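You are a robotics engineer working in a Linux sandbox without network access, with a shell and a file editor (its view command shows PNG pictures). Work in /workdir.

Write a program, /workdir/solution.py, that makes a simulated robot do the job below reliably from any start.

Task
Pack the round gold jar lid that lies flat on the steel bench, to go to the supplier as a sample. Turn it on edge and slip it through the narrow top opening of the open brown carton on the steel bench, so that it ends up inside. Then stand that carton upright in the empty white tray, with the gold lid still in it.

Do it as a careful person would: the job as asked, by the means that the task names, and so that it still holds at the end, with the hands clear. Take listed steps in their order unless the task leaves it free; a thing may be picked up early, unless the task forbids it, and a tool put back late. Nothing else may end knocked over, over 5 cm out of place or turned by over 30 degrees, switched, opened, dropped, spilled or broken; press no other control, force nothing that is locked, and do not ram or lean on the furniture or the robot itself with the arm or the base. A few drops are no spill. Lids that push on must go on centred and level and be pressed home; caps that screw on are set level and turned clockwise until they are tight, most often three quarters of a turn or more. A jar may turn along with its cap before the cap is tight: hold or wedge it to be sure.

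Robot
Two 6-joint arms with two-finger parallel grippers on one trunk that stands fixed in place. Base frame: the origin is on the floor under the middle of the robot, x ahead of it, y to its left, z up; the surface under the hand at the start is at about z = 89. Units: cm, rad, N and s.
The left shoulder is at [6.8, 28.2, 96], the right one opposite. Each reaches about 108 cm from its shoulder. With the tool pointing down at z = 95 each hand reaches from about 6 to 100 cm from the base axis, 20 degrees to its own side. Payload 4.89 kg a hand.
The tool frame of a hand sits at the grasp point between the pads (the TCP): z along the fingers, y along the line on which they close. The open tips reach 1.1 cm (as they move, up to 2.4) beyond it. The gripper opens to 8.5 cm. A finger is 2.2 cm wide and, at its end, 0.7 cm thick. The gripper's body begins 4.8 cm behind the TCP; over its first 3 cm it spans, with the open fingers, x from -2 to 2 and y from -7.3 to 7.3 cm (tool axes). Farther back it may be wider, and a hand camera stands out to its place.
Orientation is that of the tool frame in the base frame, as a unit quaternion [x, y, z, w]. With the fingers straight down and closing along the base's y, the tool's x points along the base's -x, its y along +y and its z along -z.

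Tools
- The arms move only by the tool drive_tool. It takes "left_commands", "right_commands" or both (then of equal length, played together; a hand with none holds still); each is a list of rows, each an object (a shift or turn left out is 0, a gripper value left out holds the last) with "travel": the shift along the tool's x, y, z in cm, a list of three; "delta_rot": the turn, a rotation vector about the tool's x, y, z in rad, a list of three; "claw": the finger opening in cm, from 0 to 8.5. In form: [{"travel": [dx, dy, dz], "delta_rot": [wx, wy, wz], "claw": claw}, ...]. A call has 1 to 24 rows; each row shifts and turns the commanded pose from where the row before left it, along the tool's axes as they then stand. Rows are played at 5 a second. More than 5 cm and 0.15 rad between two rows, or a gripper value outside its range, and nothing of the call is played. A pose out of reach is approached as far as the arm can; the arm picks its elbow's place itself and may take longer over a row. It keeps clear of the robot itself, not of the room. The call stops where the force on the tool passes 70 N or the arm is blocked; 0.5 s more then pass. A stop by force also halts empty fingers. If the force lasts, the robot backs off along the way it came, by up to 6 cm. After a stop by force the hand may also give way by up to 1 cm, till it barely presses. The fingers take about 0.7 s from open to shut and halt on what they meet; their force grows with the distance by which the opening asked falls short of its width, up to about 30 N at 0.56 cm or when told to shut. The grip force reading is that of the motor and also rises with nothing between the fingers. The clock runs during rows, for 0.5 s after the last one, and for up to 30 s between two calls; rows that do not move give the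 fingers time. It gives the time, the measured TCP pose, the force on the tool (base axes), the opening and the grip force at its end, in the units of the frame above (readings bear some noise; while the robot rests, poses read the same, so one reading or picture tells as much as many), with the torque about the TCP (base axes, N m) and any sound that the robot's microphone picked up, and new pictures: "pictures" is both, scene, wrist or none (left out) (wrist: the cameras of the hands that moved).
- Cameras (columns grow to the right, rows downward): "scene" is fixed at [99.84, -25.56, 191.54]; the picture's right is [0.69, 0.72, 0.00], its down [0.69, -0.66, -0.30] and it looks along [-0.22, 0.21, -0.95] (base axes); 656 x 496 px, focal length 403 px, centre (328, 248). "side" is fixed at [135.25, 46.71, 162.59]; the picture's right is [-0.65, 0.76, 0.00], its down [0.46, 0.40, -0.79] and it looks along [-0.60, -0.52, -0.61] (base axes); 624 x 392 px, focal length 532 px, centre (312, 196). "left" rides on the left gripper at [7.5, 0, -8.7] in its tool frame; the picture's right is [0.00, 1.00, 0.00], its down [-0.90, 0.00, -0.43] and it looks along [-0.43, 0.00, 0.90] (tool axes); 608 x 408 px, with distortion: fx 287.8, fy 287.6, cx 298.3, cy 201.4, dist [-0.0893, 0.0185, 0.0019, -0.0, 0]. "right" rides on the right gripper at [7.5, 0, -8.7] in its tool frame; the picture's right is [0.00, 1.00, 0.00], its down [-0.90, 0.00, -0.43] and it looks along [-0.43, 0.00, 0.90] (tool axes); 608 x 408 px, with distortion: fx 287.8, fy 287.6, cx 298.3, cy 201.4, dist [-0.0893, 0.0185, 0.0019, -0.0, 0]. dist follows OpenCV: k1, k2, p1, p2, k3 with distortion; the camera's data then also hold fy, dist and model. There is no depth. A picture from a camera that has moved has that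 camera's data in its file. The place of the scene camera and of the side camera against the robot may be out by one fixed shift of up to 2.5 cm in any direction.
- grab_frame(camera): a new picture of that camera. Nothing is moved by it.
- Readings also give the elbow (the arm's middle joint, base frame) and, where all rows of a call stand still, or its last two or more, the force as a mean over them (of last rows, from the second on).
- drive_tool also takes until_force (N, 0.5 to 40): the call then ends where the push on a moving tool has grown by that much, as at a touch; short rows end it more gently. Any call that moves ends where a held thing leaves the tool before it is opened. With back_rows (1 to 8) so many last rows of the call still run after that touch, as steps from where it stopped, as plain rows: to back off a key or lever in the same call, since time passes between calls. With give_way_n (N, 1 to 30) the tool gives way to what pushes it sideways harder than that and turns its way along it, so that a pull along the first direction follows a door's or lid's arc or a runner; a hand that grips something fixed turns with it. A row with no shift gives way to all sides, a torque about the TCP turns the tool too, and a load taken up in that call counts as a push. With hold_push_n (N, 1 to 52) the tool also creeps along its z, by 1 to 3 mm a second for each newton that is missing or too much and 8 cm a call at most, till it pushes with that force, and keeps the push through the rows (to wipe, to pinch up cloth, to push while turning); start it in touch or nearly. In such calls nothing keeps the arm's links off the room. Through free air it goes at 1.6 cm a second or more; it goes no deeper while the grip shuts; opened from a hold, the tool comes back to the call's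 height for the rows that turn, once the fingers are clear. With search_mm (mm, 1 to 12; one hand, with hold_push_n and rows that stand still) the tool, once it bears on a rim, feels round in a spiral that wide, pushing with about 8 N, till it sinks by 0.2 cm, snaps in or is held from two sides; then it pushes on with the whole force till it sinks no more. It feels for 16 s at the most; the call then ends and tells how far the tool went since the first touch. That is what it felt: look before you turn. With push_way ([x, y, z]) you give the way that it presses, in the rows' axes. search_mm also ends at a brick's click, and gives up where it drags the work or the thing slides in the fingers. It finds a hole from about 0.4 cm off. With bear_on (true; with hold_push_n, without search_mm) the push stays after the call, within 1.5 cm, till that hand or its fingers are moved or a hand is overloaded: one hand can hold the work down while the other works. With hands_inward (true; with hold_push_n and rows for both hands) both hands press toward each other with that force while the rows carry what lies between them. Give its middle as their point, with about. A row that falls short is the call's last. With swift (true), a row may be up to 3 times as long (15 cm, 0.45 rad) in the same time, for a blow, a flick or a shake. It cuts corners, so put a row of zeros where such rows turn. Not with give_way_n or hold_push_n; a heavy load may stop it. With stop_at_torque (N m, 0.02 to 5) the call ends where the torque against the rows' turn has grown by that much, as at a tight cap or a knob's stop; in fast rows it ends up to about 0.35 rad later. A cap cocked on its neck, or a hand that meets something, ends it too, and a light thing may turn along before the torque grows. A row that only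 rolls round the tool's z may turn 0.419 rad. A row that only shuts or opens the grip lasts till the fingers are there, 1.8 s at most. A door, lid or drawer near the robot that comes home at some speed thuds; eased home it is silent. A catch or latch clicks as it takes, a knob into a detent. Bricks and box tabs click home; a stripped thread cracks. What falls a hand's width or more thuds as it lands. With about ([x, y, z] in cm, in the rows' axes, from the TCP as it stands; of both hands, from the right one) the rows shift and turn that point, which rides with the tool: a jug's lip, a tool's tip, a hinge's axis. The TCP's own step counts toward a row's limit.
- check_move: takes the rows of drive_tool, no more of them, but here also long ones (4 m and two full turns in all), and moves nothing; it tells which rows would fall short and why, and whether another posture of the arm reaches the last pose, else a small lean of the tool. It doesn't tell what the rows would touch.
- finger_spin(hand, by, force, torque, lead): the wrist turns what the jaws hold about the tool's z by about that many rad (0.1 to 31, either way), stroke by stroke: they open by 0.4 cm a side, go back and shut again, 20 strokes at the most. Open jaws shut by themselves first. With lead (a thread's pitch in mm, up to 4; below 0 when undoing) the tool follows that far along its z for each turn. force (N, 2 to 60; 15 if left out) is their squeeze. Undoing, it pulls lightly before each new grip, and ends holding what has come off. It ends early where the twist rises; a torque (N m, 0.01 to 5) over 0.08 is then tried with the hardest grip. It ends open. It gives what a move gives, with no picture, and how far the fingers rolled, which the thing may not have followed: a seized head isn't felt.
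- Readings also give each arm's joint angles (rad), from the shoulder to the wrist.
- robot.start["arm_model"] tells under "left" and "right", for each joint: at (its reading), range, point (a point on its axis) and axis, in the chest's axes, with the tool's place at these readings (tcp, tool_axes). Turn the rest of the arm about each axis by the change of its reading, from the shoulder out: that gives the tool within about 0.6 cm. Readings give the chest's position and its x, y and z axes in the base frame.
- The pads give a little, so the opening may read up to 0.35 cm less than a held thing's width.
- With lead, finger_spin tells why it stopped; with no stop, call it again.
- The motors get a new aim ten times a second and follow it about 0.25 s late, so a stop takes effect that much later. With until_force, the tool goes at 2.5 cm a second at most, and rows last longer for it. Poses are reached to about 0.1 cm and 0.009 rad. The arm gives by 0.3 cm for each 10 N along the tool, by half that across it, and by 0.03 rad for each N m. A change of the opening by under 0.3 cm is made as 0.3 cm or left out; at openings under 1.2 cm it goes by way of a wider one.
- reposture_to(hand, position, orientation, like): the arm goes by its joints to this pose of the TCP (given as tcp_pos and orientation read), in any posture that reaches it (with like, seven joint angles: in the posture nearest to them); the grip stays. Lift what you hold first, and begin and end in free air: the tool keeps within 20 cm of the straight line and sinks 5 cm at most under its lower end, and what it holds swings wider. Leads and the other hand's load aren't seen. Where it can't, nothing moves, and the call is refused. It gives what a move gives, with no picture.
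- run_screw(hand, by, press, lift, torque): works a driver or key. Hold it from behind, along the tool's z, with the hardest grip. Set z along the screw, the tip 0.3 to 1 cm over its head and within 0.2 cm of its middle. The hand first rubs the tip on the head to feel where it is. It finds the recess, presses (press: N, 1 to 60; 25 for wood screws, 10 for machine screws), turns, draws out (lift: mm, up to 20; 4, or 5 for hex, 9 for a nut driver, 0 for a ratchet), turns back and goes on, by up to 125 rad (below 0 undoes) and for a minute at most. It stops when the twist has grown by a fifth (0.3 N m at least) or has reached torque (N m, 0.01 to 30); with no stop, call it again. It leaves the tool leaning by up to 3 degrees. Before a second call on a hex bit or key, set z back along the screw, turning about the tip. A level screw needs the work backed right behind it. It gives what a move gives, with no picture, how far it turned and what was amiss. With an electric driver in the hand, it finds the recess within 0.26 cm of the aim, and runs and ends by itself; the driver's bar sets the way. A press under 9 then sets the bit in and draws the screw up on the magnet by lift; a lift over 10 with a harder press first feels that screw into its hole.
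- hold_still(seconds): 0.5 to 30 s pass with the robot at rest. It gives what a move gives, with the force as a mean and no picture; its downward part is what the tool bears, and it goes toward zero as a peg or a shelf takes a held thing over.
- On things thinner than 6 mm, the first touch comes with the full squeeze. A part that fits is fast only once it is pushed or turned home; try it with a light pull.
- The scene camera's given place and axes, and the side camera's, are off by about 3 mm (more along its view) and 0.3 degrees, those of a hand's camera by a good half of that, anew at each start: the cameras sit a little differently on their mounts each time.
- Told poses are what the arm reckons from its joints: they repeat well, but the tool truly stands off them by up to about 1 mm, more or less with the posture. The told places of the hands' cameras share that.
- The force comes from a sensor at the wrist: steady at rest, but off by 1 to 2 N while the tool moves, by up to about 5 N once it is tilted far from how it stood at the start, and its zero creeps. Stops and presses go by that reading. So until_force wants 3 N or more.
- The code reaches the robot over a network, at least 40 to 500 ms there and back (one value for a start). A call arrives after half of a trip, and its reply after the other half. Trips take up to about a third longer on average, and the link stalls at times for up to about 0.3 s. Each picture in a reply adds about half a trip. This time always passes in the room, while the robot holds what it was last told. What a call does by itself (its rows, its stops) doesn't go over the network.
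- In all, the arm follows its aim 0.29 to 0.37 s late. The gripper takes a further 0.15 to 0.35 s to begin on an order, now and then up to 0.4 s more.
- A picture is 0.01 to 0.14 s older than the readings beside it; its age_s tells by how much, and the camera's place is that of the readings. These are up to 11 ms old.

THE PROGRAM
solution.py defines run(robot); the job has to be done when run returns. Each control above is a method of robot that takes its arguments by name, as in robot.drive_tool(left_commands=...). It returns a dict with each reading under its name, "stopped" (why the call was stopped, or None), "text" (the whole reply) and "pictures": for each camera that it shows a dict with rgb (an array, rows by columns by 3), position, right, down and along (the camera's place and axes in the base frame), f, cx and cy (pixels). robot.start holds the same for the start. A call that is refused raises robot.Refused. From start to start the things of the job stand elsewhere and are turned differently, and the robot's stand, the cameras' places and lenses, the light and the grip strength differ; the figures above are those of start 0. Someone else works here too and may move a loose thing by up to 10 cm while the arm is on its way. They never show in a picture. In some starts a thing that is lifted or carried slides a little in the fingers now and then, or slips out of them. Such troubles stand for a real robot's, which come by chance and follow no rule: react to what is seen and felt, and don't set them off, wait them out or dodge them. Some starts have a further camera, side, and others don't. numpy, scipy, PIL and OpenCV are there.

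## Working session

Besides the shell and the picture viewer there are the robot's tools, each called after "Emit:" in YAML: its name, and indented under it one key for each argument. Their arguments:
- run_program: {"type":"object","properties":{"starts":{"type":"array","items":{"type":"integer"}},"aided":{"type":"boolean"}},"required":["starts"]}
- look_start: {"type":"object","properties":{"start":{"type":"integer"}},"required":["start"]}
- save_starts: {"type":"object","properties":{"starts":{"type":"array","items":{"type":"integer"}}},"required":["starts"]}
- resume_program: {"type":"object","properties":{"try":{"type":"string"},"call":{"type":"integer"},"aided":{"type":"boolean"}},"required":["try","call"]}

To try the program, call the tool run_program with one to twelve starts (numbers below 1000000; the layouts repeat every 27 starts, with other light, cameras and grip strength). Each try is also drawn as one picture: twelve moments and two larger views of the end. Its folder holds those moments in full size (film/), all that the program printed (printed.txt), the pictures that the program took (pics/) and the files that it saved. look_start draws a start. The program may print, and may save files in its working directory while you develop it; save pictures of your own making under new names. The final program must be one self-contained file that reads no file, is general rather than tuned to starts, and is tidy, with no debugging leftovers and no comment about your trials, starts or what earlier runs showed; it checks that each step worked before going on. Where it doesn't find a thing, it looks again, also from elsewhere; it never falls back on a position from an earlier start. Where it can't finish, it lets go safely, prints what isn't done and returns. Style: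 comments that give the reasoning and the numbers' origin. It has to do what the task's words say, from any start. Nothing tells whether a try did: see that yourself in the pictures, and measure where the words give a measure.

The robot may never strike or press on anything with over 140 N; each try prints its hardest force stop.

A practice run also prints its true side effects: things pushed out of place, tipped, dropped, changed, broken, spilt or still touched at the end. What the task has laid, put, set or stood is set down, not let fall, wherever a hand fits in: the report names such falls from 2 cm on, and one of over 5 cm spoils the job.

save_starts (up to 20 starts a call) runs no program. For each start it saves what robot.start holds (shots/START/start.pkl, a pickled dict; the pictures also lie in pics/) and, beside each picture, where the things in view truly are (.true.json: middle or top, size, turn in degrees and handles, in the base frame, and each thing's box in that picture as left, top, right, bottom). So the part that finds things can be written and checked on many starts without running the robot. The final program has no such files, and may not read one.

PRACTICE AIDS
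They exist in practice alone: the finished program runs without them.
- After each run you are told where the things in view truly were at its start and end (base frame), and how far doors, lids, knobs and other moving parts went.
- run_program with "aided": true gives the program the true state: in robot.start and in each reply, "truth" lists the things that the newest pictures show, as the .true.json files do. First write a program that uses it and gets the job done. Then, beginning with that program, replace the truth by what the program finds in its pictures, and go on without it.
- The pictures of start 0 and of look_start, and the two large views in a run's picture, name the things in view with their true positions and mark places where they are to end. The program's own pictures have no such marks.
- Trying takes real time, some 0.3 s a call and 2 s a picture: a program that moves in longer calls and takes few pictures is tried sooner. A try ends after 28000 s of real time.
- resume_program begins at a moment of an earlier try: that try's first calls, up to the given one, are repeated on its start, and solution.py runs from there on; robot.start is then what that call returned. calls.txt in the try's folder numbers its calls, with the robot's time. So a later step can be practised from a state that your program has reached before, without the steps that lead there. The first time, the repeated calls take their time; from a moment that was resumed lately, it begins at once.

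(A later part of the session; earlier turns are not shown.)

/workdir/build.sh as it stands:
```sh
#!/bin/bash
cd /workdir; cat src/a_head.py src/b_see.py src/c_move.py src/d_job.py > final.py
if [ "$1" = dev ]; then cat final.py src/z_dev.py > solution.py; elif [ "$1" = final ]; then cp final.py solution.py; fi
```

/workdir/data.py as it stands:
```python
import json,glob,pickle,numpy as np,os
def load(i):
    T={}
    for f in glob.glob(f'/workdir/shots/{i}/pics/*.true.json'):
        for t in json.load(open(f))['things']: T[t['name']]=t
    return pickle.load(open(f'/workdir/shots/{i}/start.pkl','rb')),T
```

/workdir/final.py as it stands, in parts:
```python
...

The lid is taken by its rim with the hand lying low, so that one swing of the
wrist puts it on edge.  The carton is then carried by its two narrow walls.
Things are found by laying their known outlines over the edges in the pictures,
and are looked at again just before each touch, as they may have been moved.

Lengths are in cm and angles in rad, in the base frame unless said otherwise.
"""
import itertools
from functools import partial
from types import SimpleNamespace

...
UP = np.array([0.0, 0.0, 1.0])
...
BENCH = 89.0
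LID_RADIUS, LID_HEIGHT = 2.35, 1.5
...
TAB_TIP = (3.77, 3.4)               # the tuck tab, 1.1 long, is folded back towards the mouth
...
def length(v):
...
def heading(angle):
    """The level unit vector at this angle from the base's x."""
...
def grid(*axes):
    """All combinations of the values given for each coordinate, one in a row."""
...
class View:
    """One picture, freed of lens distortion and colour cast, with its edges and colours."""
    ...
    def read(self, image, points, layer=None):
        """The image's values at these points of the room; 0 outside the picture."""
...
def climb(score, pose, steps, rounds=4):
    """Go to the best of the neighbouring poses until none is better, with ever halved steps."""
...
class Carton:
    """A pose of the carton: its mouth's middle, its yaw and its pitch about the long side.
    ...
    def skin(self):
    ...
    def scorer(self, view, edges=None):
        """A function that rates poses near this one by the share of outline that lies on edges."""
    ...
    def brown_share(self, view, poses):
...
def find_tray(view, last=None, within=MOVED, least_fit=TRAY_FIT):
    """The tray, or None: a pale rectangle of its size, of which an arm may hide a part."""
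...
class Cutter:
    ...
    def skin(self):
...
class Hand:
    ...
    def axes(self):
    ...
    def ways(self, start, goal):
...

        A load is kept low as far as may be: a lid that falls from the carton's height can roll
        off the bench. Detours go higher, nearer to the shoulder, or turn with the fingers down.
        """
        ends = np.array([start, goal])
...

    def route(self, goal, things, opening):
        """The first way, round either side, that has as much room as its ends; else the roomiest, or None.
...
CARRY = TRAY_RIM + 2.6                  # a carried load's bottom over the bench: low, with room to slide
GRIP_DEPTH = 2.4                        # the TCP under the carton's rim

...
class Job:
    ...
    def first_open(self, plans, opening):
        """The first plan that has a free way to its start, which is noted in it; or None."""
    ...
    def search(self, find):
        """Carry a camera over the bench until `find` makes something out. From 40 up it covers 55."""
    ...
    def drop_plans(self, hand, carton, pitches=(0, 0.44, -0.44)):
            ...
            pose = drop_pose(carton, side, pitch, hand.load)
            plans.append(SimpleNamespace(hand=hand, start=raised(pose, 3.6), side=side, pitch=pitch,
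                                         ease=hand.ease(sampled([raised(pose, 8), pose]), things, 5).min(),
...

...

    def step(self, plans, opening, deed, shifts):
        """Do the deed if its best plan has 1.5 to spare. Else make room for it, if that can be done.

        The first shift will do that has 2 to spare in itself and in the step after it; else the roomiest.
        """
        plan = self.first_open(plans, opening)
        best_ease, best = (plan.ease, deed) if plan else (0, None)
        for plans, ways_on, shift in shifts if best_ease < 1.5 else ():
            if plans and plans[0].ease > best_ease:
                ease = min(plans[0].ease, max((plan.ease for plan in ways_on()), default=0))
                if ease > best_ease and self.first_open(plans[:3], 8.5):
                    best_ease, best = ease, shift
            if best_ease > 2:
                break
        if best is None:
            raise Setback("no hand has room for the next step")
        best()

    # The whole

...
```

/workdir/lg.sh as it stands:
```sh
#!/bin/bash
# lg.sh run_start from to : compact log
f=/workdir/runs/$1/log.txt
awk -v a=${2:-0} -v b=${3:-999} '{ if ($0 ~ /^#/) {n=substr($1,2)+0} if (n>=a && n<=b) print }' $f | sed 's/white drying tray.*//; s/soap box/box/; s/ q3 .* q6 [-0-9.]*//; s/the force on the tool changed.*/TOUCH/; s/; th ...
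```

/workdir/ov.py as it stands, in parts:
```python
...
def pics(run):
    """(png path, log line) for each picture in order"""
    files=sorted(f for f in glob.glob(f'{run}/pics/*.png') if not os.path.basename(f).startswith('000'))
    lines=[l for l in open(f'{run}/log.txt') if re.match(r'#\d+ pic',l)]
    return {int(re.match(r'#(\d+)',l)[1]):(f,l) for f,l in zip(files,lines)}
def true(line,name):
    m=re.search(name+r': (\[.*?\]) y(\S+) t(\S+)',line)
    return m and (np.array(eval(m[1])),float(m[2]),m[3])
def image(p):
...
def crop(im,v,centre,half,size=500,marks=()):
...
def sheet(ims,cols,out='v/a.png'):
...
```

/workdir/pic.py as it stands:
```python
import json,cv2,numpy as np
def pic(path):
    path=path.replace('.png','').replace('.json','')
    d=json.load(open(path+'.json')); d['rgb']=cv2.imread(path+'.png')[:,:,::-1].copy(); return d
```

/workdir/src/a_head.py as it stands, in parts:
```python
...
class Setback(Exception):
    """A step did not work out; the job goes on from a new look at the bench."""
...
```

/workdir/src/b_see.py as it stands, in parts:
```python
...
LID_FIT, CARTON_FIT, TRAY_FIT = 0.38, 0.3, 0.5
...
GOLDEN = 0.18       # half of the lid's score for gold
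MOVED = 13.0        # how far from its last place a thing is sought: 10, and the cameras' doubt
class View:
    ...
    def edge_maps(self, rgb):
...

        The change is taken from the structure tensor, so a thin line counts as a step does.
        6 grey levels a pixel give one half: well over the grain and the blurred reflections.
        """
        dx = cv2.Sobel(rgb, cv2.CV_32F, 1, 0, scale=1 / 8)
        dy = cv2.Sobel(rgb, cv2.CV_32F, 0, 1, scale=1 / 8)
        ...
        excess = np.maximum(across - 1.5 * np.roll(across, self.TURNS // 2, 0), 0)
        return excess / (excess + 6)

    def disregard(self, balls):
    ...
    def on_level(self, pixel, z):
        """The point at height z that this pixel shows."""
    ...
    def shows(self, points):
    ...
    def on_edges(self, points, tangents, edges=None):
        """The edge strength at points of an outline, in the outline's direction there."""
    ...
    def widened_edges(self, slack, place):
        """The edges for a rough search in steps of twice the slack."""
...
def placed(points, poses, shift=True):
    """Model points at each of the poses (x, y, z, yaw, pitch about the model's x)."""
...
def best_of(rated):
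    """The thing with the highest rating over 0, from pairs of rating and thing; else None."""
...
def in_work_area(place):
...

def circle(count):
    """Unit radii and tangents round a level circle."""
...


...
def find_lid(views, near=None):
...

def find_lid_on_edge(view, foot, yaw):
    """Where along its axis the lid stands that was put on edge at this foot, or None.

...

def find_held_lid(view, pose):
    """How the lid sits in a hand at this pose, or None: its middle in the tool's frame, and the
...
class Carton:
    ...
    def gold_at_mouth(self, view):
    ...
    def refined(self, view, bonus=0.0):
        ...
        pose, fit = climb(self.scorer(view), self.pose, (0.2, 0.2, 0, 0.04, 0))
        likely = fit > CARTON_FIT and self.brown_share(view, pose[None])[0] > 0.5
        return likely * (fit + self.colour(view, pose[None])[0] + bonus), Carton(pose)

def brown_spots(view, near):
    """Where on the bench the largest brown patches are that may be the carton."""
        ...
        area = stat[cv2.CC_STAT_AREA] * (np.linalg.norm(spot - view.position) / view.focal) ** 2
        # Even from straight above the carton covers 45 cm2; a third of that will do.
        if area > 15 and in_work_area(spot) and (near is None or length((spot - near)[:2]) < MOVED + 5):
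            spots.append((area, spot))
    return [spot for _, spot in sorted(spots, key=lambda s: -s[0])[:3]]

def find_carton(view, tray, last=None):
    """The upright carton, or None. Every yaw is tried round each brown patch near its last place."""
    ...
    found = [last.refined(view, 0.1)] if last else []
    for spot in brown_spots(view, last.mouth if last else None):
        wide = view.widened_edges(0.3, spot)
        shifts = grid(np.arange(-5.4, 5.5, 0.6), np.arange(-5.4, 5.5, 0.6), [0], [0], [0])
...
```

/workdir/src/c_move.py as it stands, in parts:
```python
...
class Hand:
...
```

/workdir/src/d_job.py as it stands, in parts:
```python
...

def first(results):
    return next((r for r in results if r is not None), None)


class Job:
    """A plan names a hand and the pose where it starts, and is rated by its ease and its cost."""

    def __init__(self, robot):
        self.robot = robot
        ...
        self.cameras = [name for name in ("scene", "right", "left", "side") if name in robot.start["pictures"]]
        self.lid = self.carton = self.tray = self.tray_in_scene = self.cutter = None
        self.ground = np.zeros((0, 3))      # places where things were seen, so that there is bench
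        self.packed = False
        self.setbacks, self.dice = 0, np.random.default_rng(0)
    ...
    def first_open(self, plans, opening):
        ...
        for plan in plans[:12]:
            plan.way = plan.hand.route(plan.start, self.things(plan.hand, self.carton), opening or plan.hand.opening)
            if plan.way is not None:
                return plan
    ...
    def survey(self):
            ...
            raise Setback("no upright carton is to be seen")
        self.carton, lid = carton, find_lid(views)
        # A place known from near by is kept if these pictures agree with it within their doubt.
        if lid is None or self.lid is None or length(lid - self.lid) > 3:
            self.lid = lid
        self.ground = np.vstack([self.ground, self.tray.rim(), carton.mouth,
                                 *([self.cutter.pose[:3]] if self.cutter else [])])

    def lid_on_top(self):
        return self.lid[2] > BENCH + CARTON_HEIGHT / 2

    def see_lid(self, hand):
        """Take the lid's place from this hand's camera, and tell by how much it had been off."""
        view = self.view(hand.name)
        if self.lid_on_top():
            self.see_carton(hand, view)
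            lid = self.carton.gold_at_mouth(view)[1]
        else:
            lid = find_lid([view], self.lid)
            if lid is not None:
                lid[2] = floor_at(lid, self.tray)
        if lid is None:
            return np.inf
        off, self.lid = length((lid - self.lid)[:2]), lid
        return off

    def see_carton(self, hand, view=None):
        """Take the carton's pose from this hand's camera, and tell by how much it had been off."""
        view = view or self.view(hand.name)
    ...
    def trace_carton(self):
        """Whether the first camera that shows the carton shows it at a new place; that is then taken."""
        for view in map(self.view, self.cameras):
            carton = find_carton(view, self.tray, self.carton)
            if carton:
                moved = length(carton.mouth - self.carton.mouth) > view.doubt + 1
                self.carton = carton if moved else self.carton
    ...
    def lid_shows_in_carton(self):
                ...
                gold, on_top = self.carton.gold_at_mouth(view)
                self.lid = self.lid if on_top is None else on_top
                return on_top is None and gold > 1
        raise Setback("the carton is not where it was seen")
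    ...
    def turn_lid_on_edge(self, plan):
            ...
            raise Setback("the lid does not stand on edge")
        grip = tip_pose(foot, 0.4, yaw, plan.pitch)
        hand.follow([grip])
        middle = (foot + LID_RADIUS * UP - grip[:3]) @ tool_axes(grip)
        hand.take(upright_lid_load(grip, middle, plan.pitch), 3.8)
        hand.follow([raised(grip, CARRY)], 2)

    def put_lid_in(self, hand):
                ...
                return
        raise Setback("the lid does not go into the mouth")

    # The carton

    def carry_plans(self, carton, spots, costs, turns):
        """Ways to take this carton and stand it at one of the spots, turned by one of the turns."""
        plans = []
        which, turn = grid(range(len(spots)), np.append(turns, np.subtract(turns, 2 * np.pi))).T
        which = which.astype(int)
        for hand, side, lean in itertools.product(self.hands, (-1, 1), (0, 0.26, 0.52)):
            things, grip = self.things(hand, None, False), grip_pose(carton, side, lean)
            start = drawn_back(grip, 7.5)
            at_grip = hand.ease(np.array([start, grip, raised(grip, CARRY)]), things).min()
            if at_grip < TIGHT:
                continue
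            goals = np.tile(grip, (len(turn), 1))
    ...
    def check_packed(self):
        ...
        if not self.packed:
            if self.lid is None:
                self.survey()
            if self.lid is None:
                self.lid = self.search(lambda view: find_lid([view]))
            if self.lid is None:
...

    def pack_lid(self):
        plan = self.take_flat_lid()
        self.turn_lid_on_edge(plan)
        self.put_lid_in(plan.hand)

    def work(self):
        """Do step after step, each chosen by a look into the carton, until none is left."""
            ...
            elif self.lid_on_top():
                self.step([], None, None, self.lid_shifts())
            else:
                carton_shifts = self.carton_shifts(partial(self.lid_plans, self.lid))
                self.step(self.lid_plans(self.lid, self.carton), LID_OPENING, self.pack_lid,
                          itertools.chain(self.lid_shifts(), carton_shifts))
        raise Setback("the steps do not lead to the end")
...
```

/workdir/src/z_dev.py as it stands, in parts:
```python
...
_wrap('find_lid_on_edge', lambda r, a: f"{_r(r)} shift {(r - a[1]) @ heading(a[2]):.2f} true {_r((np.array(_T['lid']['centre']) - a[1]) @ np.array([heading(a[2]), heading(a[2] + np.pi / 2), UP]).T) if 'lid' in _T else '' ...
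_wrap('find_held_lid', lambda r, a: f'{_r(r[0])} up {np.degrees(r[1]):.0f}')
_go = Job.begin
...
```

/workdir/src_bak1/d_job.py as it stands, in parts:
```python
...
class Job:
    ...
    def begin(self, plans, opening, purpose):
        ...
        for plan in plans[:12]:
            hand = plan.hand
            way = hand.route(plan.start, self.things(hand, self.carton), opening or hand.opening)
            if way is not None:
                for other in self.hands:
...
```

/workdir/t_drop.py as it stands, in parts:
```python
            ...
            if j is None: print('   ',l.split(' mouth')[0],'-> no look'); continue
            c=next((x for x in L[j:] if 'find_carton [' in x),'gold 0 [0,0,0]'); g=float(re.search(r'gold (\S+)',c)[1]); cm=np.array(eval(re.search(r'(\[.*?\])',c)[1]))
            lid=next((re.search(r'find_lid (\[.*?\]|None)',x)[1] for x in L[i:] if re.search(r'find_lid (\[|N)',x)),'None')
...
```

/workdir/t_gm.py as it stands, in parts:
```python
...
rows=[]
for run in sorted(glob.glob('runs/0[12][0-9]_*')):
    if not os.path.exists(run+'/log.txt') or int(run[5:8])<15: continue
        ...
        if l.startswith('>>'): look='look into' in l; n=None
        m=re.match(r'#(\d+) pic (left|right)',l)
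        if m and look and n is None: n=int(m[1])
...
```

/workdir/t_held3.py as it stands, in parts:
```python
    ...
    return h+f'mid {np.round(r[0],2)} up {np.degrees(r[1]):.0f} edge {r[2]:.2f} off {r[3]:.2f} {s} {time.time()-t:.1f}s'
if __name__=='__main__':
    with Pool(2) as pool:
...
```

View /workdir/v/a.png

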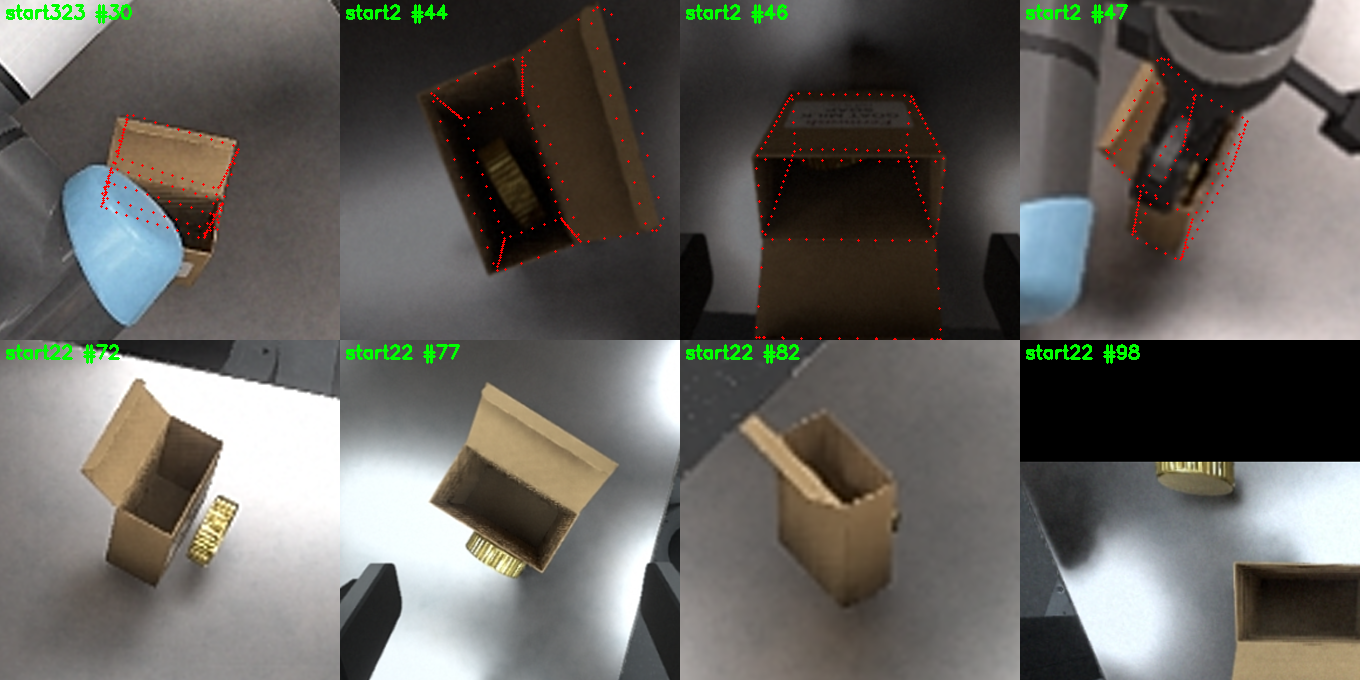

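```bash
cd /workdir && cat > t_dark.py <<'EOF'
from ov import *
import pickle, multiprocessing as mp
def edge_maps2(self, rgb, lo, share):
    dx = cv2.Sobel(rgb, cv2.CV_32F, 1, 0, scale=1 / 8); dy = cv2.Sobel(rgb, cv2.CV_32F, 0, 1, scale=1 / 8)
    xx, xy, yy = (cv2.GaussianBlur((a * b).mean(2), (0, 0), 0.8) for a, b in ((dx, dx), (dx, dy), (dy, dy)))
    angles = np.arange(self.TURNS, dtype=np.float32)[:, None, None] * np.pi / self.TURNS
    sin, cos = np.sin(angles), np.cos(angles)
    across = np.sqrt(np.maximum(sin * sin * xx - 2 * sin * cos * xy + cos * cos * yy, 0))
    excess = np.maximum(across - 1.5 * np.roll(across, self.TURNS // 2, 0), 0)
    return excess / (excess + np.clip(share * cv2.GaussianBlur(rgb.mean(2), (0, 0), 4), lo, 6))
View._em=View.edge_maps
def keep(self,rgb): self.rgb=rgb; return View._em(self,rgb)
View.edge_maps=keep
def one(a):
    f,pose,tag=a; v=View(pic(f)); c=Carton(pose); out=[tag,float(v.read(v.rgb.mean(2),c.skin()).mean()),float(c.brown_share(v,c.pose[None])[0])]
    for E in (v.edges,edge_maps2(v,v.rgb,2.5,.06),edge_maps2(v,v.rgb,1.5,.06)):
        t=climb(c.scorer(v,E),c.pose,(.1,.1,0,.02,0),2)[1]
        fs=[]
        for d in ((3,0,.5),(0,3,-.5),(-3,0,1.5),(0,-3,2.6),(2,2,np.pi)):
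            w=Carton(c.pose+(d[0],d[1],0,d[2],0)); p,fit=climb(w.scorer(v,E),w.pose,(.2,.2,0,.04,0),2); fs.append(fit)
        out+=[t,max(fs)]
    return out
if __name__=='__main__':
    J=[]
    for run in sorted(glob.glob('runs/0[12][0-9]_*')):
        if not os.path.exists(run+'/log.txt') or int(run[5:8])<18 or run[5:] in ('020_start203','020_start323','022_start10','022_start22','021_start203'): continue
        L=open(run+'/log.txt').read().split('\n'); P=pics(run); k=0
        for i,l in enumerate(L[:-3]):
            m=re.match(r'#(\d+) pic (left|right)',l)
            if m and not L[i-1].startswith(f'#{int(m[1])-1} pic') and 'find_carton [' in L[i+1] and k<6:
                c=re.search(r'(\[.*?\]) y(\S+)',L[i+1]); J.append((P[int(m[1])][0],[*eval(c[1]),np.radians(float(c[2])),0],f'{run[5:]}#{m[1]}')); k+=1
    J.append((pics('runs/022_start2')[46][0],[59.3,1.65,99,np.radians(94),0],'DARK'))
    R=mp.Pool(8).map(one,J); A=np.array([r[1:] for r in R]); print(len(R))
    for n,i in (('old',2),('2.5',4),('1.5',6)): print(n,'true',np.percentile(A[:,i],[0,2,10,50]).round(2),'false',np.percentile(A[:,i+1],[50,90,98,100]).round(2),'gap',np.percentile(A[:,i]-A[:,i+1],[0,2,10,50]).round(2))
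    for j in np.argsort(A[:,2])[:8]: print(R[j][0],A[j].round(2))
EOF
time python3 t_dark.py
```

```text
247
old true [0.29 0.37 0.46 0.6 ] false [0.19 0.29 0.34 0.39] gap [0.1  0.15 0.27 0.39]
2.5 true [0.38 0.42 0.51 0.62] false [0.22 0.31 0.36 0.41] gap [0.11 0.16 0.28 0.38]
1.5 true [0.38 0.43 0.51 0.62] false [0.22 0.32 0.37 0.41] gap [0.11 0.16 0.28 0.38]
DARK [23.39  0.86  0.29  0.06  0.43  0.12  0.5   0.14]
018_start304#33 [71.34  0.7   0.35  0.23  0.41  0.25  0.43  0.25]
022_start2#62 [25.42  0.93  0.35  0.08  0.51  0.13  0.58  0.15]
018_start305#33 [106.14   0.88   0.36   0.23   0.39   0.25   0.39   0.25]
022_start1#34 [78.32  0.88  0.37  0.27  0.39  0.29  0.39  0.29]
018_start311#37 [134.67   0.64   0.37   0.23   0.38   0.23   0.38   0.23]
018_start306#35 [52.9   0.83  0.38  0.08  0.46  0.12  0.48  0.14]
018_start301#32 [137.43   0.98   0.39   0.16   0.4    0.18   0.4    0.18]
real	0m45.009s
user	1m17.511s
sys	0m9.246s
```

```bash
cd /workdir && python3 - <<'EOF'
def sub(path, old, new):
    s=open(path).read(); assert s.count(old)==1,(path,old,s.count(old)); open(path,'w').write(s.replace(old,new))
B,C,D='src/b_see.py','src/c_move.py','src/d_job.py'
sub(B,'''        6 grey levels a pixel give one half: well over the grain and the blurred reflections.
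''','''        6 grey levels a pixel give one half: well over the grain and the blurred reflections.
        In deep shade, as under a hand, all contrasts shrink with the light, and 2 will do.
''')
sub(B,'''        return excess / (excess + 6)
''','''        return excess / (excess + np.clip(0.06 * cv2.GaussianBlur(rgb.mean(2), (0, 0), 4), 2, 6))
''')
s=open(B).read()
a=s.index('def find_lid_on_edge('); b=s.index('def find_held_lid(')
s=s[:a]+'''def standing_fit(view, poses, edges=None):
    """How well lids on edge fit at these poses: the middle, and the yaw of the face that shows.

    The edge of that face shows all round, and of the far edge the top.
    """
    radii, tangents = circle(40)
    top = radii[:, 1] > 0.5
    points = np.vstack([radii * 2.3 + UP * 0.72, radii[top] * LID_RADIUS - UP * 0.72])
    tangents = np.vstack([tangents, tangents[top]])
    poses = np.column_stack([poses + (0, 0, 0, np.pi / 2), np.full(len(poses), np.pi / 2)])
    return view.on_edges(placed(points, poses), placed(tangents, poses, False), edges).mean(1)


def find_lid_on_edge(view, foot, yaw):
    """Where along its axis the lid stands that was put on edge at this foot, or None.

    It may have rolled against a finger; that is left out, since the shutting jaws roll it back.
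    """
    # From so near, the 0.2 by which the camera may sit off its place has to be allowed for in height too.
    shifts = grid(np.arange(-1.5, 1.55, 0.1), np.arange(-0.7, 0.75, 0.1), np.arange(-0.3, 0.35, 0.1))
    middles = foot + LID_RADIUS * UP + shifts @ [heading(yaw), heading(yaw + np.pi / 2), UP]
    poses = np.column_stack([middles, np.full(len(middles), yaw)])
    fits = standing_fit(view, poses, view.widened_edges(0.05, foot))
    return foot + shifts[fits.argmax(), 0] * heading(yaw) if fits.max() > LID_FIT else None


def find_standing_lid(view):
    """The foot and the yaw of a lid that has fallen and come to rest on edge, or None."""
    found = []
    for spot in patches(view, view.gold > GOLDEN, LID_RADIUS, 3):
        poses = grid(*[np.arange(c - 2, c + 2.1, 0.25) for c in spot[:2]], spot[2:], np.radians(range(0, 360, 10)))
        rough = standing_fit(view, poses, view.widened_edges(0.15, spot))
        pose, fit = climb(partial(standing_fit, view), poses[rough.argmax()], (0.1, 0.1, 0.1, 0.08), 3)
        found.append(((fit > LID_FIT) * fit, (np.append(pose[:2], BENCH), pose[3])))
    return best_of(found)


'''+s[b:]
a=s.index('def brown_spots('); b=s.index('def find_carton(')
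s=s[:a]+s[b:]
a=s.index('def circle(')
s=s[:a]+'''def patches(view, mask, height, least_area, near=None):
    """The places of the mask's three largest patches, taken to lie at this height over the bench."""
    mask = cv2.morphologyEx(mask.astype(np.uint8), cv2.MORPH_OPEN, np.ones((3, 3)))
    _, _, stats, middles = cv2.connectedComponentsWithStats(mask)
    spots = []
    for stat, middle in zip(stats[1:], middles[1:]):
        spot = view.on_level(middle, BENCH + height)
        area = stat[cv2.CC_STAT_AREA] * (length(spot - view.position) / view.focal) ** 2
        if area > least_area and in_work_area(spot) and (near is None or length((spot - near)[:2]) < MOVED + 5):
            spots.append((area, spot))
    return [spot for _, spot in sorted(spots, key=lambda s: -s[0])[:3]]


'''+s[a:]
open(B,'w').write(s)
sub(B,'''    for spot in brown_spots(view, last.mouth if last else None):
''','''    # Even from straight above the carton covers 45 cm2; a third of that will do.
    for spot in patches(view, view.brown, 8, 15, last.mouth if last else None):
''')
sub(B,'''        likely = fit > CARTON_FIT and self''','''        likely = fit + bonus > CARTON_FIT and self''')
sub(D,'''        """Whether the first camera that shows the carton shows it at a new place; that is then taken."""
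        for view in map(self.view, self.cameras):
            carton = find_carton(view, self.tray, self.carton)
            if carton:
''','''        """Whether the first camera that shows the carton well shows it at a new place, which is then taken."""
        for view in map(self.view, self.cameras):
            carton = find_carton(view, self.tray, self.carton)
            # With half of it behind an arm, a wrong pose may fit with up to 0.4.
            if carton and carton.scorer(view)(carton.pose[None])[0] > 0.42:
''')
EOF
./build.sh dev; cat > t_stand2.py <<'EOF'
from ov import *
import multiprocessing as mp
P=pics('runs/022_start22'); T=np.array([55.0,4.9,89]); 
def one(n):
    v=View(pic(P[n][0])); 
    if not v.shows(T[None]+2*UP)[0]: return
    r=find_standing_lid(v); f=find_lid([v],T)
    fit=r and standing_fit(v,np.array([[*r[0][:2],91.35,r[1]]]))[0]
    return n,P[n][1].split()[2],np.round(v.position-T).astype(int).tolist(),r and (np.round(r[0]-T,1)[:2].tolist(),round((np.degrees(r[1])-73+90)%180-90),round(float(fit),2)),'flat',None if f is None else np.round(f-T,1)[:2].tolist()
for r in mp.Pool(4).map(one,[n for n in P if 72<=n<=135]):
    if r: print(*r)
EOF
python3 t_stand2.py
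```

```text
72 scene [39, -7, 104] ([-2.8, -1.5], 4, 0.63) flat None
73 right [-9, -55, 45] None flat None
74 left [-9, 45, 45] ([0.2, 0.0], 2, 0.46) flat None
75 side [55, -81, 116] None flat None
77 right [-1, -4, 29] ([0.9, -0.0], -3, 0.44) flat None
79 scene [39, -7, 104] ([-2.8, -1.5], 4, 0.63) flat None
80 right [-10, -55, 45] None flat None
81 left [-9, 45, 45] ([0.0, 0.1], -3, 0.46) flat [0.0, -0.3]
82 side [55, -81, 116] None flat None
84 left [1, 3, 24] ([-0.1, 0.0], 0, 0.52) flat None
86 left [2, 4, 24] ([-0.2, -0.0], -1, 0.58) flat None
88 left [2, 3, 21] ([0.1, -0.0], 0, 0.55) flat None
93 scene [39, -7, 104] None flat None
98 left [5, -10, 29] None flat None
101 left [4, 6, 21] ([-0.0, 0.1], 0, 0.52) flat None
102 scene [39, -7, 104] ([-1.1, -0.4], 3, 0.44) flat None
106 scene [39, -7, 104] ([-0.5, -0.1], 6, 0.44) flat None
107 right [-10, -55, 45] ([-0.2, -0.0], 2, 0.39) flat [0.2, 2.9]
108 left [-9, 45, 45] ([0.0, 0.1], -5, 0.64) flat None
109 side [55, -81, 116] ([-2.3, 1.4], 12, 0.46) flat [-2.8, 2.2]
111 right [4, -10, 29] None flat None
114 left [8, 3, 21] ([0.1, 0.1], 0, 0.58) flat None
115 scene [39, -7, 104] ([-1.2, -0.4], -4, 0.43) flat None
119 scene [39, -7, 104] ([-0.5, -0.1], 6, 0.45) flat None
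120 right [-9, -55, 45] ([2.0, -2.3], -84, 0.41) flat [0.2, 2.9]
121 left [-9, 45, 45] ([0.1, 0.1], -2, 0.59) flat [0.6, -2.0]
122 side [55, -81, 116] ([-2.6, 1.7], 10, 0.4) flat [-2.8, 2.2]
124 right [4, -10, 29] ([1.7, 1.8], -67, 0.44) flat None
127 left [-1, 6, 21] ([-0.1, 0.1], -1, 0.63) flat None
128 scene [39, -7, 104] ([-1.1, -0.4], 2, 0.46) flat None
132 scene [39, -7, 104] ([-0.5, -0.2], 7, 0.45) flat None
133 right [-9, -55, 45] ([1.9, -2.4], -84, 0.44) flat [0.2, 2.9]
134 left [-9, 45, 45] ([0.1, -0.1], -3, 0.56) flat [0.5, -2.1]
135 side [55, -81, 116] ([-2.3, 1.4], 12, 0.46) flat [-2.8, 2.2]
```

```bash
cd /workdir && python3 - <<'EOF'
def sub(path, old, new):
    s=open(path).read(); assert s.count(old)==1,(path,old,s.count(old)); open(path,'w').write(s.replace(old,new))
B,C,D='src/b_see.py','src/c_move.py','src/d_job.py'
sub(B,'''def find_held_lid(''','''def find_any_lid(views, tray, near=None):
    """The lid's foot, or None; and its yaw if it stands on edge, else None."""
    foot, yaw = find_lid(views, near), None
    if foot is None:
        foot, yaw = first(map(find_standing_lid, views)) or (None, None)
    return None if foot is None else np.append(foot[:2], floor_at(foot, tray)), yaw


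def find_held_lid(''')
sub(D,'''def first(results):
    return next((r for r in results if r is not None), None)


''','')
s=open('src/a_head.py').read().rstrip('\n')+'''


def first(results):
    return next((r for r in results if r is not None), None)


'''
open('src/a_head.py','w').write(s)
sub(D,'''        self.lid = self.carton = self.tray = self.tray_in_scene = self.cutter = None
''','''        self.carton = self.tray = self.tray_in_scene = self.cutter = None
        self.lid = self.lid_yaw = None      # its foot, and its yaw if it stands on edge
''')
sub(D,'''        self.carton, lid = carton, find_lid(views)
        # A place known from near by is kept if these pictures agree with it within their doubt.
        if lid is None or self.lid is None or length(lid - self.lid) > 3:
            self.lid = lid
''','''        self.carton, (lid, yaw) = carton, find_any_lid(views, self.tray)
        # What is known from near by is kept if these pictures agree with it within a lid's width.
        if lid is None or self.lid is None or length(lid - self.lid) > 2 * LID_RADIUS:
            self.lid, self.lid_yaw = lid, yaw
''')
s=open(D).read()
a=s.index('        view = self.view(hand.name)\n        if self.lid_on_top():'); b=s.index('    def see_carton(')
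s=s[:a]+'''        view = self.view(hand.name)
        if self.lid_on_top():
            self.see_carton(hand, view)
            lid, yaw = self.carton.gold_at_mouth(view)[1], None
        else:
            lid, yaw = find_any_lid([view], self.tray, self.lid)
        if lid is None:
            return np.inf
        off = length((lid - self.lid)[:2]) if (yaw is None) == (self.lid_yaw is None) else np.inf
        if yaw is not None and self.lid_yaw is not None:
            off = max(off, 8 * abs(np.sin(yaw - self.lid_yaw)))     # the jaws square it up by 0.3 at most
        self.lid, self.lid_yaw = lid, yaw
        return off

'''+s[b:]
open(D,'w').write(s)
sub(D,'''                self.lid = self.lid if on_top is None else on_top
''','''                if on_top is not None:
                    self.lid, self.lid_yaw = on_top, None
''')
sub(D,'''        grip = tip_pose(foot, 0.4, yaw, plan.pitch)
        hand.follow([grip])
        middle = (foot + LID_RADIUS * UP - grip[:3]) @ tool_axes(grip)
        hand.take(upright_lid_load(grip, middle, plan.pitch), 3.8)
        hand.follow([raised(grip, CARRY)], 2)
''','''        hand.follow([tip_pose(foot, 0.4, yaw, plan.pitch)])
        self.lift_on_edge(hand, foot, yaw, plan.pitch)

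    def lift_on_edge(self, hand, foot, yaw, pitch):
        grip, self.lid = tip_pose(foot, 0.4, yaw, pitch), None
        middle = (foot + LID_RADIUS * UP - grip[:3]) @ tool_axes(grip)
        hand.take(upright_lid_load(grip, middle, pitch), 3.8)
        hand.follow([raised(grip, CARRY)], 2)

    def standing_plans(self, carton):
        """Ways to take a lid that has fallen and stands on edge."""
        plans = []
        for hand in self.hands:
            things = self.things(hand, carton)
            for drop, yaw in itertools.product(self.drop_plans(hand, carton), self.lid_yaw + np.array([0, np.pi])):
                grip = tip_pose(self.lid, 0.4, yaw, drop.pitch)
                ease = hand.ease(sampled([grip, raised(grip, 10)]), things, LID_OPENING).min()
                plans.append(SimpleNamespace(hand=hand, start=raised(grip, 10), yaw=yaw, pitch=drop.pitch,
                                             ease=min(ease, drop.ease), cost=drop.cost + hand.effort(grip, drop.start)))
        return self.ranked(plans)
''')
sub(D,'''    def pack_lid(self):
        plan = self.take_flat_lid()
        self.turn_lid_on_edge(plan)
        self.put_lid_in(plan.hand)

''','')
sub(D,'''        raise Setback("the lid does not go into the mouth")
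''','''        raise Setback("the lid does not go into the mouth")

    def pack_flat_lid(self):
        plan = self.take_flat_lid()
        self.turn_lid_on_edge(plan)
        self.put_lid_in(plan.hand)

    def pack_standing_lid(self):
        plan = self.close_in(lambda: self.standing_plans(self.carton), self.see_lid,
                             lambda plan: tip_pose(self.lid, 6, plan.yaw, plan.pitch), LID_OPENING, "take the lid")
        if plan.hand.follow([tip_pose(self.lid, 0.4, plan.yaw, plan.pitch)], 0.5, touch=5):
            raise Setback("the fingers met something beside the lid")
        self.lift_on_edge(plan.hand, self.lid, plan.yaw, plan.pitch)
        self.put_lid_in(plan.hand)
''')
sub(D,'''                self.step([], None, None, self.lid_shifts())
''','''                self.step([], None, None, self.lid_shifts())
            elif self.lid_yaw is not None:
                self.step(self.standing_plans(self.carton), LID_OPENING, self.pack_standing_lid,
                          self.carton_shifts(self.standing_plans))
''')
sub(D,'LID_OPENING, self.pack_lid,','LID_OPENING, self.pack_flat_lid,')
sub(D,'''            if self.lid is None:
                self.lid = self.search(lambda view: find_lid([view]))
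            if self.lid is None:
''','''            if self.lid is None:
                self.search(self.spot_lid)
            if self.lid is None:
''')
sub(D,'''    def lid_on_top(self):
''','''    def spot_lid(self, view):
        self.lid, self.lid_yaw = find_any_lid([view], self.tray)
        return self.lid

    def lid_on_top(self):
''')
sub('src/z_dev.py',"_wrap('find_held_lid'","_wrap('find_standing_lid', lambda r, a: f'{_r(r[0])} y{np.degrees(r[1]):.0f}')\n_wrap('find_held_lid'")
EOF
./build.sh dev; grep -n '^6[5-9] \|^7[0-2] ' runs/022_start22/calls.txt | tr '\n' ';'; cat t_see.py | head -30
```

```text
65:65 136.4 s drive_tool;66:66 136.8 s grab_frame;67:67 139.9 s drive_tool;68:68 141.9 s drive_tool;69:69 143.6 s drive_tool;70:70 144.0 s grab_frame;71:71 149.2 s drive_tool;72:72 149.7 s grab_frame;import sys,time
exec(open('src/a_head.py').read()+open('src/b_see.py').read())
from data import load
def wrap(a,m=360): return (a+m/2)%m-m/2
for i in map(int,sys.argv[2:]):
    s,T=load(i); t0=time.time(); v=View(s['pictures'][sys.argv[1]]); t1=time.time()
    l=find_lid(v); t2=time.time(); c=find_carton(v); t3=time.time(); tr=find_tray(v); t4=time.time()
    o=f'{i:2d} '
    if l is None: o+='lid None        '
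    else:
        r,tg=circle(32); p=np.r_[l[:2],90.4]; e=l-T['lid']['centre']; o+='lid %4.1f %4.1f f%.2f g%.2f'%(e[0],e[1],v.on_edges(p+r*2.3,tg).mean(),gold_near(v,p,r))
    if c is None: o+=' | None'
    else: e=c.mouth-T['soap box']['centre']; o+=' | %4.1f %4.1f %4.0f f%.2f c%.2f'%(e[0],e[1],wrap(np.degrees(c.pose[3])-T['soap box']['yaw']),c.fit,c.colour)
    if tr is None: o+=' | None'
    else: e=tr.middle-T['white drying tray']['top']; o+=' | %4.1f %4.1f %4.0f f%.2f'%(e[0],e[1],wrap(np.degrees(tr.pose[3])-T['white drying tray']['yaw'],180),tr.fit)
    print(o, '' if i else np.round([t1-t0,t2-t1,t3-t2,t4-t3],1))
```

Emit:
resume_program:
  try: "022_start22"
  call: 71

```text
start 22: the program ran to its end; ended at 299 s after 66 calls; force stops 0; side effects: none; picture: runs/023_start22/film.png
truly, at the start (base frame, cm): lid middle [61.8, 20.0, 89.7], turned -90.0 degrees; box top [54.9, 1.5, 89.4], turned 163.0 degrees; soap box middle [54.9, 1.5, 94.0], turned 163.0 degrees; white drying tray top [78.8, -30.8, 89.4], turned -98.0 degrees; soap box flap middle [53.9, -1.8, 100.7], turned to 135.0 degrees (shut 0.0, open 135.0); batch card middle [59.0, -36.0, 89.0], turned -87.0 degrees; drying tray middle [78.8, -30.8, 90.1], turned -98.0 degrees; eleventh wire peg middle [99.1, 35.1, 113.8], turned to -0.0 degrees (shut 0.0, open 360.0); soap cutter handle middle [91.5, 50.0, 104.9], turned to 74.0 degrees (shut 0.0, open 74.0)
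truly, at the end (base frame, cm): lid middle [78.2, -28.5, 92.2], turned -154.0 degrees; box top [79.0, -28.1, 89.8], turned -157.0 degrees; soap box middle [79.0, -28.1, 94.4], turned -157.0 degrees; white drying tray top [78.8, -30.8, 89.4], turned -98.0 degrees; soap box flap middle [80.4, -31.3, 101.1], turned to 135.1 degrees (shut 0.0, open 135.0); batch card middle [59.0, -36.0, 89.0], turned -87.0 degrees; soap cutter handle middle [91.5, 50.0, 104.9], turned to 74.0 degrees (shut 0.0, open 74.0)
truly, parts that move: soap box flap turns from 0 (shut) to 135 (open) degrees: 135 at the start, 135 to 135.1 on the way, 135.1 at the end; eleventh wire peg turns from 0 (shut) to 360 (open) degrees: -0 at the start, -0 to -0 on the way, -0 at the end; soap cutter handle turns from 0 (shut) to 74 (open) degrees: 74 at the start, 74 to 74 on the way, 74 at the end; ninth wire peg turns from 0 (shut) to 360 (open) degrees: 0 at the start, 0 to 0 on the way, 0 at the end
Setback: things are not where they should be to take the lid
Done: the lid is in the carton, which stands in the tray.
```

```bash
cd /workdir && ./lg.sh 023_start22 0 50 | grep 'find_lid\|find_stand\|>>\|!!\|find_held' | cut -c1-110
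cat > t_all.py <<'EOF'
# all finders on all saved starts and cameras, against the truth
import sys,time,multiprocessing as mp
from final import *
from data import load
def wrap(a,m=360): return (a+m/2)%m-m/2
def one(a):
    i,cam=a; s,T=load(i)
    if cam not in s['pictures']: return
    v=View(s['pictures'][cam]); tr=find_tray(v); c=find_carton(v,None); l,y=find_any_lid([v],None); o=[]; tol=3.2 if v.doubt>1 else 1.3
    def chk(name,p,t,extra=False):
        vis=v.shows(np.array([t],float))[0]
        if p is None: o.append((cam,name,'miss' if vis else 'out',i))
        else: o.append((cam,name,'ok' if length(p[:2]-t[:2])<tol and not extra else 'WRONG',i))
    if 'lid' in T: chk('lid',l,T['lid']['centre'],y is not None)
    if 'soap box' in T: chk('carton',c and c.mouth,T['soap box']['centre'],c and abs(wrap(np.degrees(c.pose[3])-T['soap box']['yaw']))>12)
    if 'white drying tray' in T: chk('tray',tr and tr.middle,T['white drying tray']['top'])
    return o
if __name__=='__main__':
    import collections; D=collections.defaultdict(list)
    for r in mp.Pool(4).map(one,[(i,c) for i in range(40) for c in ('scene','left','right','side')]):
        for cam,name,res,i in r or []: D[cam,name,res].append(i)
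    for k in sorted(D): print(*k,len(D[k]),D[k] if k[2]=='WRONG' or (k[2]=='miss' and k[0]=='scene') else '',end='; ')
EOF
time python3 t_all.py
```

```text
    find_lid [54.95, 4.65, 89.0] 
>> look into the carton 92 ('right', 'ease 3.5')
>> carry the carton 12 ('right', 'side 1.0', 'lean 0.0', 'goal [61.2, -4.7, 96.6, 4.4, 0.0]', 'ease 3.5')
>> look into the carton 84 ('right', 'ease 3.5')
>> take the lid 41 ('left', 'yaw 4.3', 'foot [56.8, 9.3, 89.0]', 'turn -0.7', 'pitch 0.0', 'ease 3.4')
    find_lid None
    find_standing_lid [55.05, 4.98, 89.0] y75
!! SETBACK things are not where they should be to take the lid
    find_lid [54.95, 4.6, 89.0] 
>> look into the carton 85 ('right', 'ease 3.5')
>> take the lid 24 ('right', 'yaw 4.4', 'pitch 0.44', 'ease 3.5')
    find_lid None
    find_standing_lid [55.18, 4.98, 89.0] y252
    find_lid None
    find_standing_lid [55.2, 4.99, 89.0] y252
>> put the lid in 2 ('right', 'side 1.0', 'pitch 0.44', 'ease 3.5')
    find_held_lid [-0.62, -0.26, 0.63] up 27
    find_held_lid [-0.65, -0.32, 0.61] up 27
    find_held_lid [-0.63, -0.32, 0.52] up 29
>> look into the carton 84 ('right', 'ease 3.5')
>> carry the carton 62 ('right', 'side 1.0', 'lean 0.0', 'goal [79.0, -28.0, 97.0, 5.1, 0.0]', 'ease 3.5')
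left carton WRONG 3 [5, 20, 22]; left carton miss 8 ; left carton ok 26 ; left carton out 3 ; left lid WRONG 1 [18]; left lid miss 1 ; left lid ok 38 ; left tray miss 23 ; left tray ok 3 ; left tray out 14 ; right carton WRONG 4 [2, 15, 36, 38]; right carton miss 7 ; right carton ok 26 ; right carton out 3 ; right lid WRONG 1 [37]; right lid miss 3 ; right lid ok 22 ; right lid out 14 ; right tray WRONG 2 [1, 32]; right tray miss 16 ; right tray ok 22 ; scene carton WRONG 1 [19]; scene carton ok 39 ; scene lid miss 3 [17, 18, 37]; scene lid ok 37 ; scene tray ok 40 ; side carton ok 40 ; side lid WRONG 1 [33]; side lid miss 5 ; side lid ok 34 ; side tray ok 40 ; 
real	2m52.106s
user	5m24.817s
sys	0m5.732s
```

```bash
cd /workdir && cat src_bak3/a_head.py src_bak3/b_see.py > old_final.py && echo "def find_any_lid(v,t): return find_lid(v),None" >> old_final.py && sed 's/from final import/from old_final import/' t_all.py > t_all_old.py && python3 t_all_old.py; echo; python3 - <<'EOF'
from ov import *
from data import load
ims=[]
for i,cam in ((19,'scene'),(5,'left'),(2,'right'),(15,'right')):
    s,T=load(i); p=s['pictures'][cam]; v=View(p); c=find_carton(v,None); t=np.array(T['soap box']['centre'])
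    print(i,cam,np.round(c.mouth-t,1),round(np.degrees(c.pose[3])-T['soap box']['yaw']),c.scorer(v)(c.pose[None]).round(2))
    ims.append(crop(image(p),v,t,14,300,[(c.EDGE@c.axes.T+c.mouth,(0,0,255))]))
sheet(ims,4)
EOF
```

```text
left carton WRONG 3 [5, 20, 22]; left carton miss 8 ; left carton ok 26 ; left carton out 3 ; left lid miss 2 ; left lid ok 38 ; left tray miss 23 ; left tray ok 3 ; left tray out 14 ; right carton WRONG 3 [7, 15, 36]; right carton miss 9 ; right carton ok 25 ; right carton out 3 ; right lid miss 4 ; right lid ok 22 ; right lid out 14 ; right tray WRONG 2 [1, 32]; right tray miss 17 ; right tray ok 21 ; scene carton ok 40 ; scene lid miss 3 [17, 18, 37]; scene lid ok 37 ; scene tray ok 40 ; side carton ok 40 ; side lid miss 6 ; side lid ok 34 ; side tray ok 40 ; 
19 scene [-1.5 -2.2  5. ] 188 [0.53]
5 left [-0.9  0.1  5. ] 21 [0.33]
2 right [-1.2 -6.3  5. ] -33 [0.31]
15 right [-0.7 -0.6  5. ] 181 [0.43]
```

View /workdir/v/a.png

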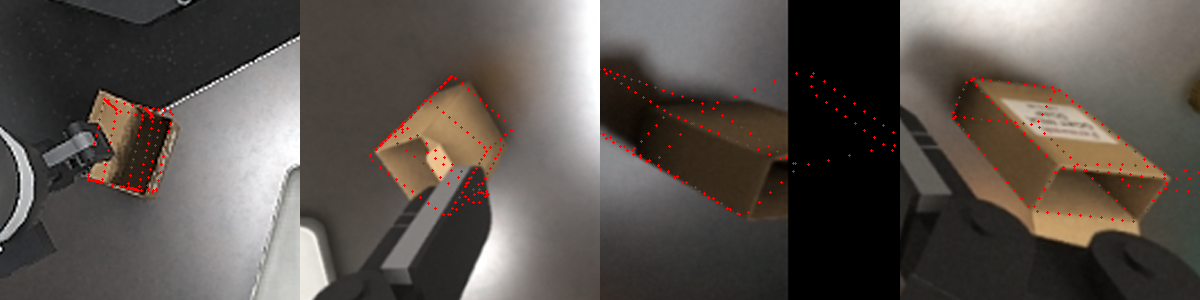

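```bash
cd /workdir && cat t_cs.py; grep -l 'carton is not between\|carton meets nothing' runs/*/printed.txt; cat runs/0{18,19,20,22}*/printed.txt | sort | uniq -c | sort -rn
```

```text
import sys,glob,re,os,numpy as np
for run in sorted(glob.glob('runs/'+sys.argv[1])):
    if not os.path.exists(run+'/log.txt'): continue
    L=open(run+'/log.txt').read().split('\n'); goal=None; st=0; g=[]
    for l in L:
        if l.startswith('>> carry the carton') and 'goal' in l: goal=eval(re.search(r'goal (\[.*?\])',l)[1]); st=1; g=[]
        m=re.match(r'#\d+ t\S+ (\w+) n\d+ p(\[.*?\]) o(\S+) g(\S+)',l)
        if m and st==1 and 7<float(m[3])<7.5 and float(m[4])>4:
            g.append(float(m[4]))
            if 'force on the tool' in l: p=eval(m[2]); st=2
        m=re.search(r'find_carton (\[.*?\]) y(\S+)',l)
        if m and st==2:
            c=eval(m[1]); print(run[5:],'dz %.2f'%(p[2]-goal[2]),'dxy',np.round(np.subtract(c[:2],p[:2]),1),'lean',goal[4],'g',g); st=0
     42 Done: the lid is in the carton, which stands in the tray.
     24 Setback: the lid is not to be seen
     21 Setback: the lid is not between the fingers
     15 Setback: test drop
     14 Setback: no hand has room to take the lid
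     13 Setback: the lid lies on top of the carton
     12 Setback: no upright carton is to be seen
     11 Setback: things are not where they should be to take the lid
      6 Not done: the lid is not in the carton, and the carton does not stand in the tray.
      5 Setback: the carton has been moved
      3 Setback: the lid has turned between the fingers
      2 Setback: the lid does not stand on edge
      2 Setback: the lid does not go into the mouth
      1 Setback: things are not where they should be to put the lid in
      1 Setback: things are not where they should be to carry the carton
      1 Setback: the left hand did not arrive: out of reach
```

```bash
cd /workdir && python3 - <<'EOF'
def sub(path, old, new):
    s=open(path).read(); assert s.count(old)==1,(path,old,s.count(old)); open(path,'w').write(s.replace(old,new))
A,B,C,D='src/a_head.py','src/b_see.py','src/c_move.py','src/d_job.py'
s=open(D).read()
a=s.index('    def step('); b=s.index('    # The whole')
s=s[:a]+'''    def step(self, plans, opening, deed, shifts):
        """Do the deed if its plan has 1.5 to spare. Else first make room, if a shift gains 0.5.

        The first shift will do that has 2 to spare in itself and in the step after it; else the roomiest.
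        """
        plan = self.first_open(plans, opening)
        best_ease, best = (plan.ease + 0.5, deed) if plan else (0, None)
        for plans, ways_on, shift in shifts:
            if best_ease > 2:
                break
            if plans and plans[0].ease > best_ease:
                ease = min(plans[0].ease, max((plan.ease for plan in ways_on()), default=0))
                if ease > best_ease and self.first_open(plans[:3], 8.5):
                    best_ease, best = ease, shift
        if best is None:
            raise Setback("no hand has room for the next step")
        best()

'''+s[b:]
open(D,'w').write(s)
s=open(A).read(); a=s.index('The lid is taken by'); b=s.index('Lengths are in')
s=s[:a]+'''The lid is taken by its rim with the hand lying low, so that one swing of the
wrist stands it on edge.  It is taken anew from above, set into the mouth and let
go.  The carton is then carried by its two narrow walls.

Things are found by laying their known outlines over the edges in the pictures,
and are looked at again just before each touch, as they may have been moved.
A look into the carton decides on each step, so after a slip the work goes on
from where the lid has come to rest.

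'''+s[b:]
open(A,'w').write(s)
sub(D,'''            plans.append(SimpleNamespace(hand=hand, start=raised(pose, 3.6), side''','''            plans.append(SimpleNamespace(hand=hand, start=raised(pose, HOVER), side''')
sub(D,'''GRIP_DEPTH = 2.4 ''','''HOVER = TAB_TIP[1] + 0.2                # the lid comes over the mouth level with the flap's top
GRIP_DEPTH = 2.4 ''')
sub(C,'''        A load is kept low as far as may be: a lid that falls from the carton's height can roll
        off the bench. Detours go higher, nearer to the shoulder, or turn with the fingers down.
''','''        A load is kept low as far as may be, since a lid that falls far can roll off the bench;
        only where the flap is in its way does it climb over that. Detours go higher still,
        nearer to the shoulder, or turn with the fingers down.
''')
EOF
./build.sh dev; awk 'length>116 {print FILENAME": "FNR": "length}' src/[a-d]*.py; python3 -m pyflakes final.py 2>&1 | head; python3 - <<'EOF'
import ast,re
src=open('/workdir/final.py').read(); t=ast.parse(src)
names=[n.name for n in ast.walk(t) if isinstance(n,(ast.FunctionDef,ast.ClassDef))]+[x.id for n in ast.walk(t) if isinstance(n,ast.Assign) for tt in n.targets for x in ast.walk(tt) if isinstance(x,ast.Name) and x.id.isupper()]
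print('unused:',[n for n in set(names) if len(re.findall(r'\b'+n+r'\b',src))<2])
EOF
wc -l final.py
```

```text
src/d_job.py: 113: 117
src/d_job.py: 380: 120
python3.13: No module named pyflakes
unused: ['run']
1392 final.py
```

```bash
cd /workdir && sed -n '113p;380p' src/d_job.py; python3 - <<'EOF'
def sub(path, old, new):
    s=open(path).read(); assert s.count(old)==1,(path,old,s.count(old)); open(path,'w').write(s.replace(old,new))
D='src/d_job.py'
sub(D,'''                ease = hand.ease(sampled([grip, raised(grip, 10)]), things, LID_OPENING).min()
                plans.append(SimpleNamespace(hand=hand, start=raised(grip, 10), yaw=yaw, pitch=drop.pitch,
                                             ease=min(ease, drop.ease), cost=drop.cost + hand.effort(grip, drop.start)))
''','''                start = raised(grip, 10)
                ease = min(drop.ease, hand.ease(sampled([start, grip]), things, LID_OPENING).min())
                plans.append(SimpleNamespace(hand=hand, start=start, yaw=yaw, pitch=drop.pitch, ease=ease,
                                             cost=drop.cost + hand.effort(grip, drop.start)))
''')
sub(D,'''            plan.way = plan.hand.route(plan.start, self.things(plan.hand, self.carton), opening or plan.hand.opening)
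''','''            hand = plan.hand
            plan.way = hand.route(plan.start, self.things(hand, self.carton), opening or hand.opening)
''')
EOF
./build.sh dev; python3 -c "import final"
```

```text
            plan.way = plan.hand.route(plan.start, self.things(plan.hand, self.carton), opening or plan.hand.opening)
                                             ease=min(ease, drop.ease), cost=drop.cost + hand.effort(grip, drop.start)))
```

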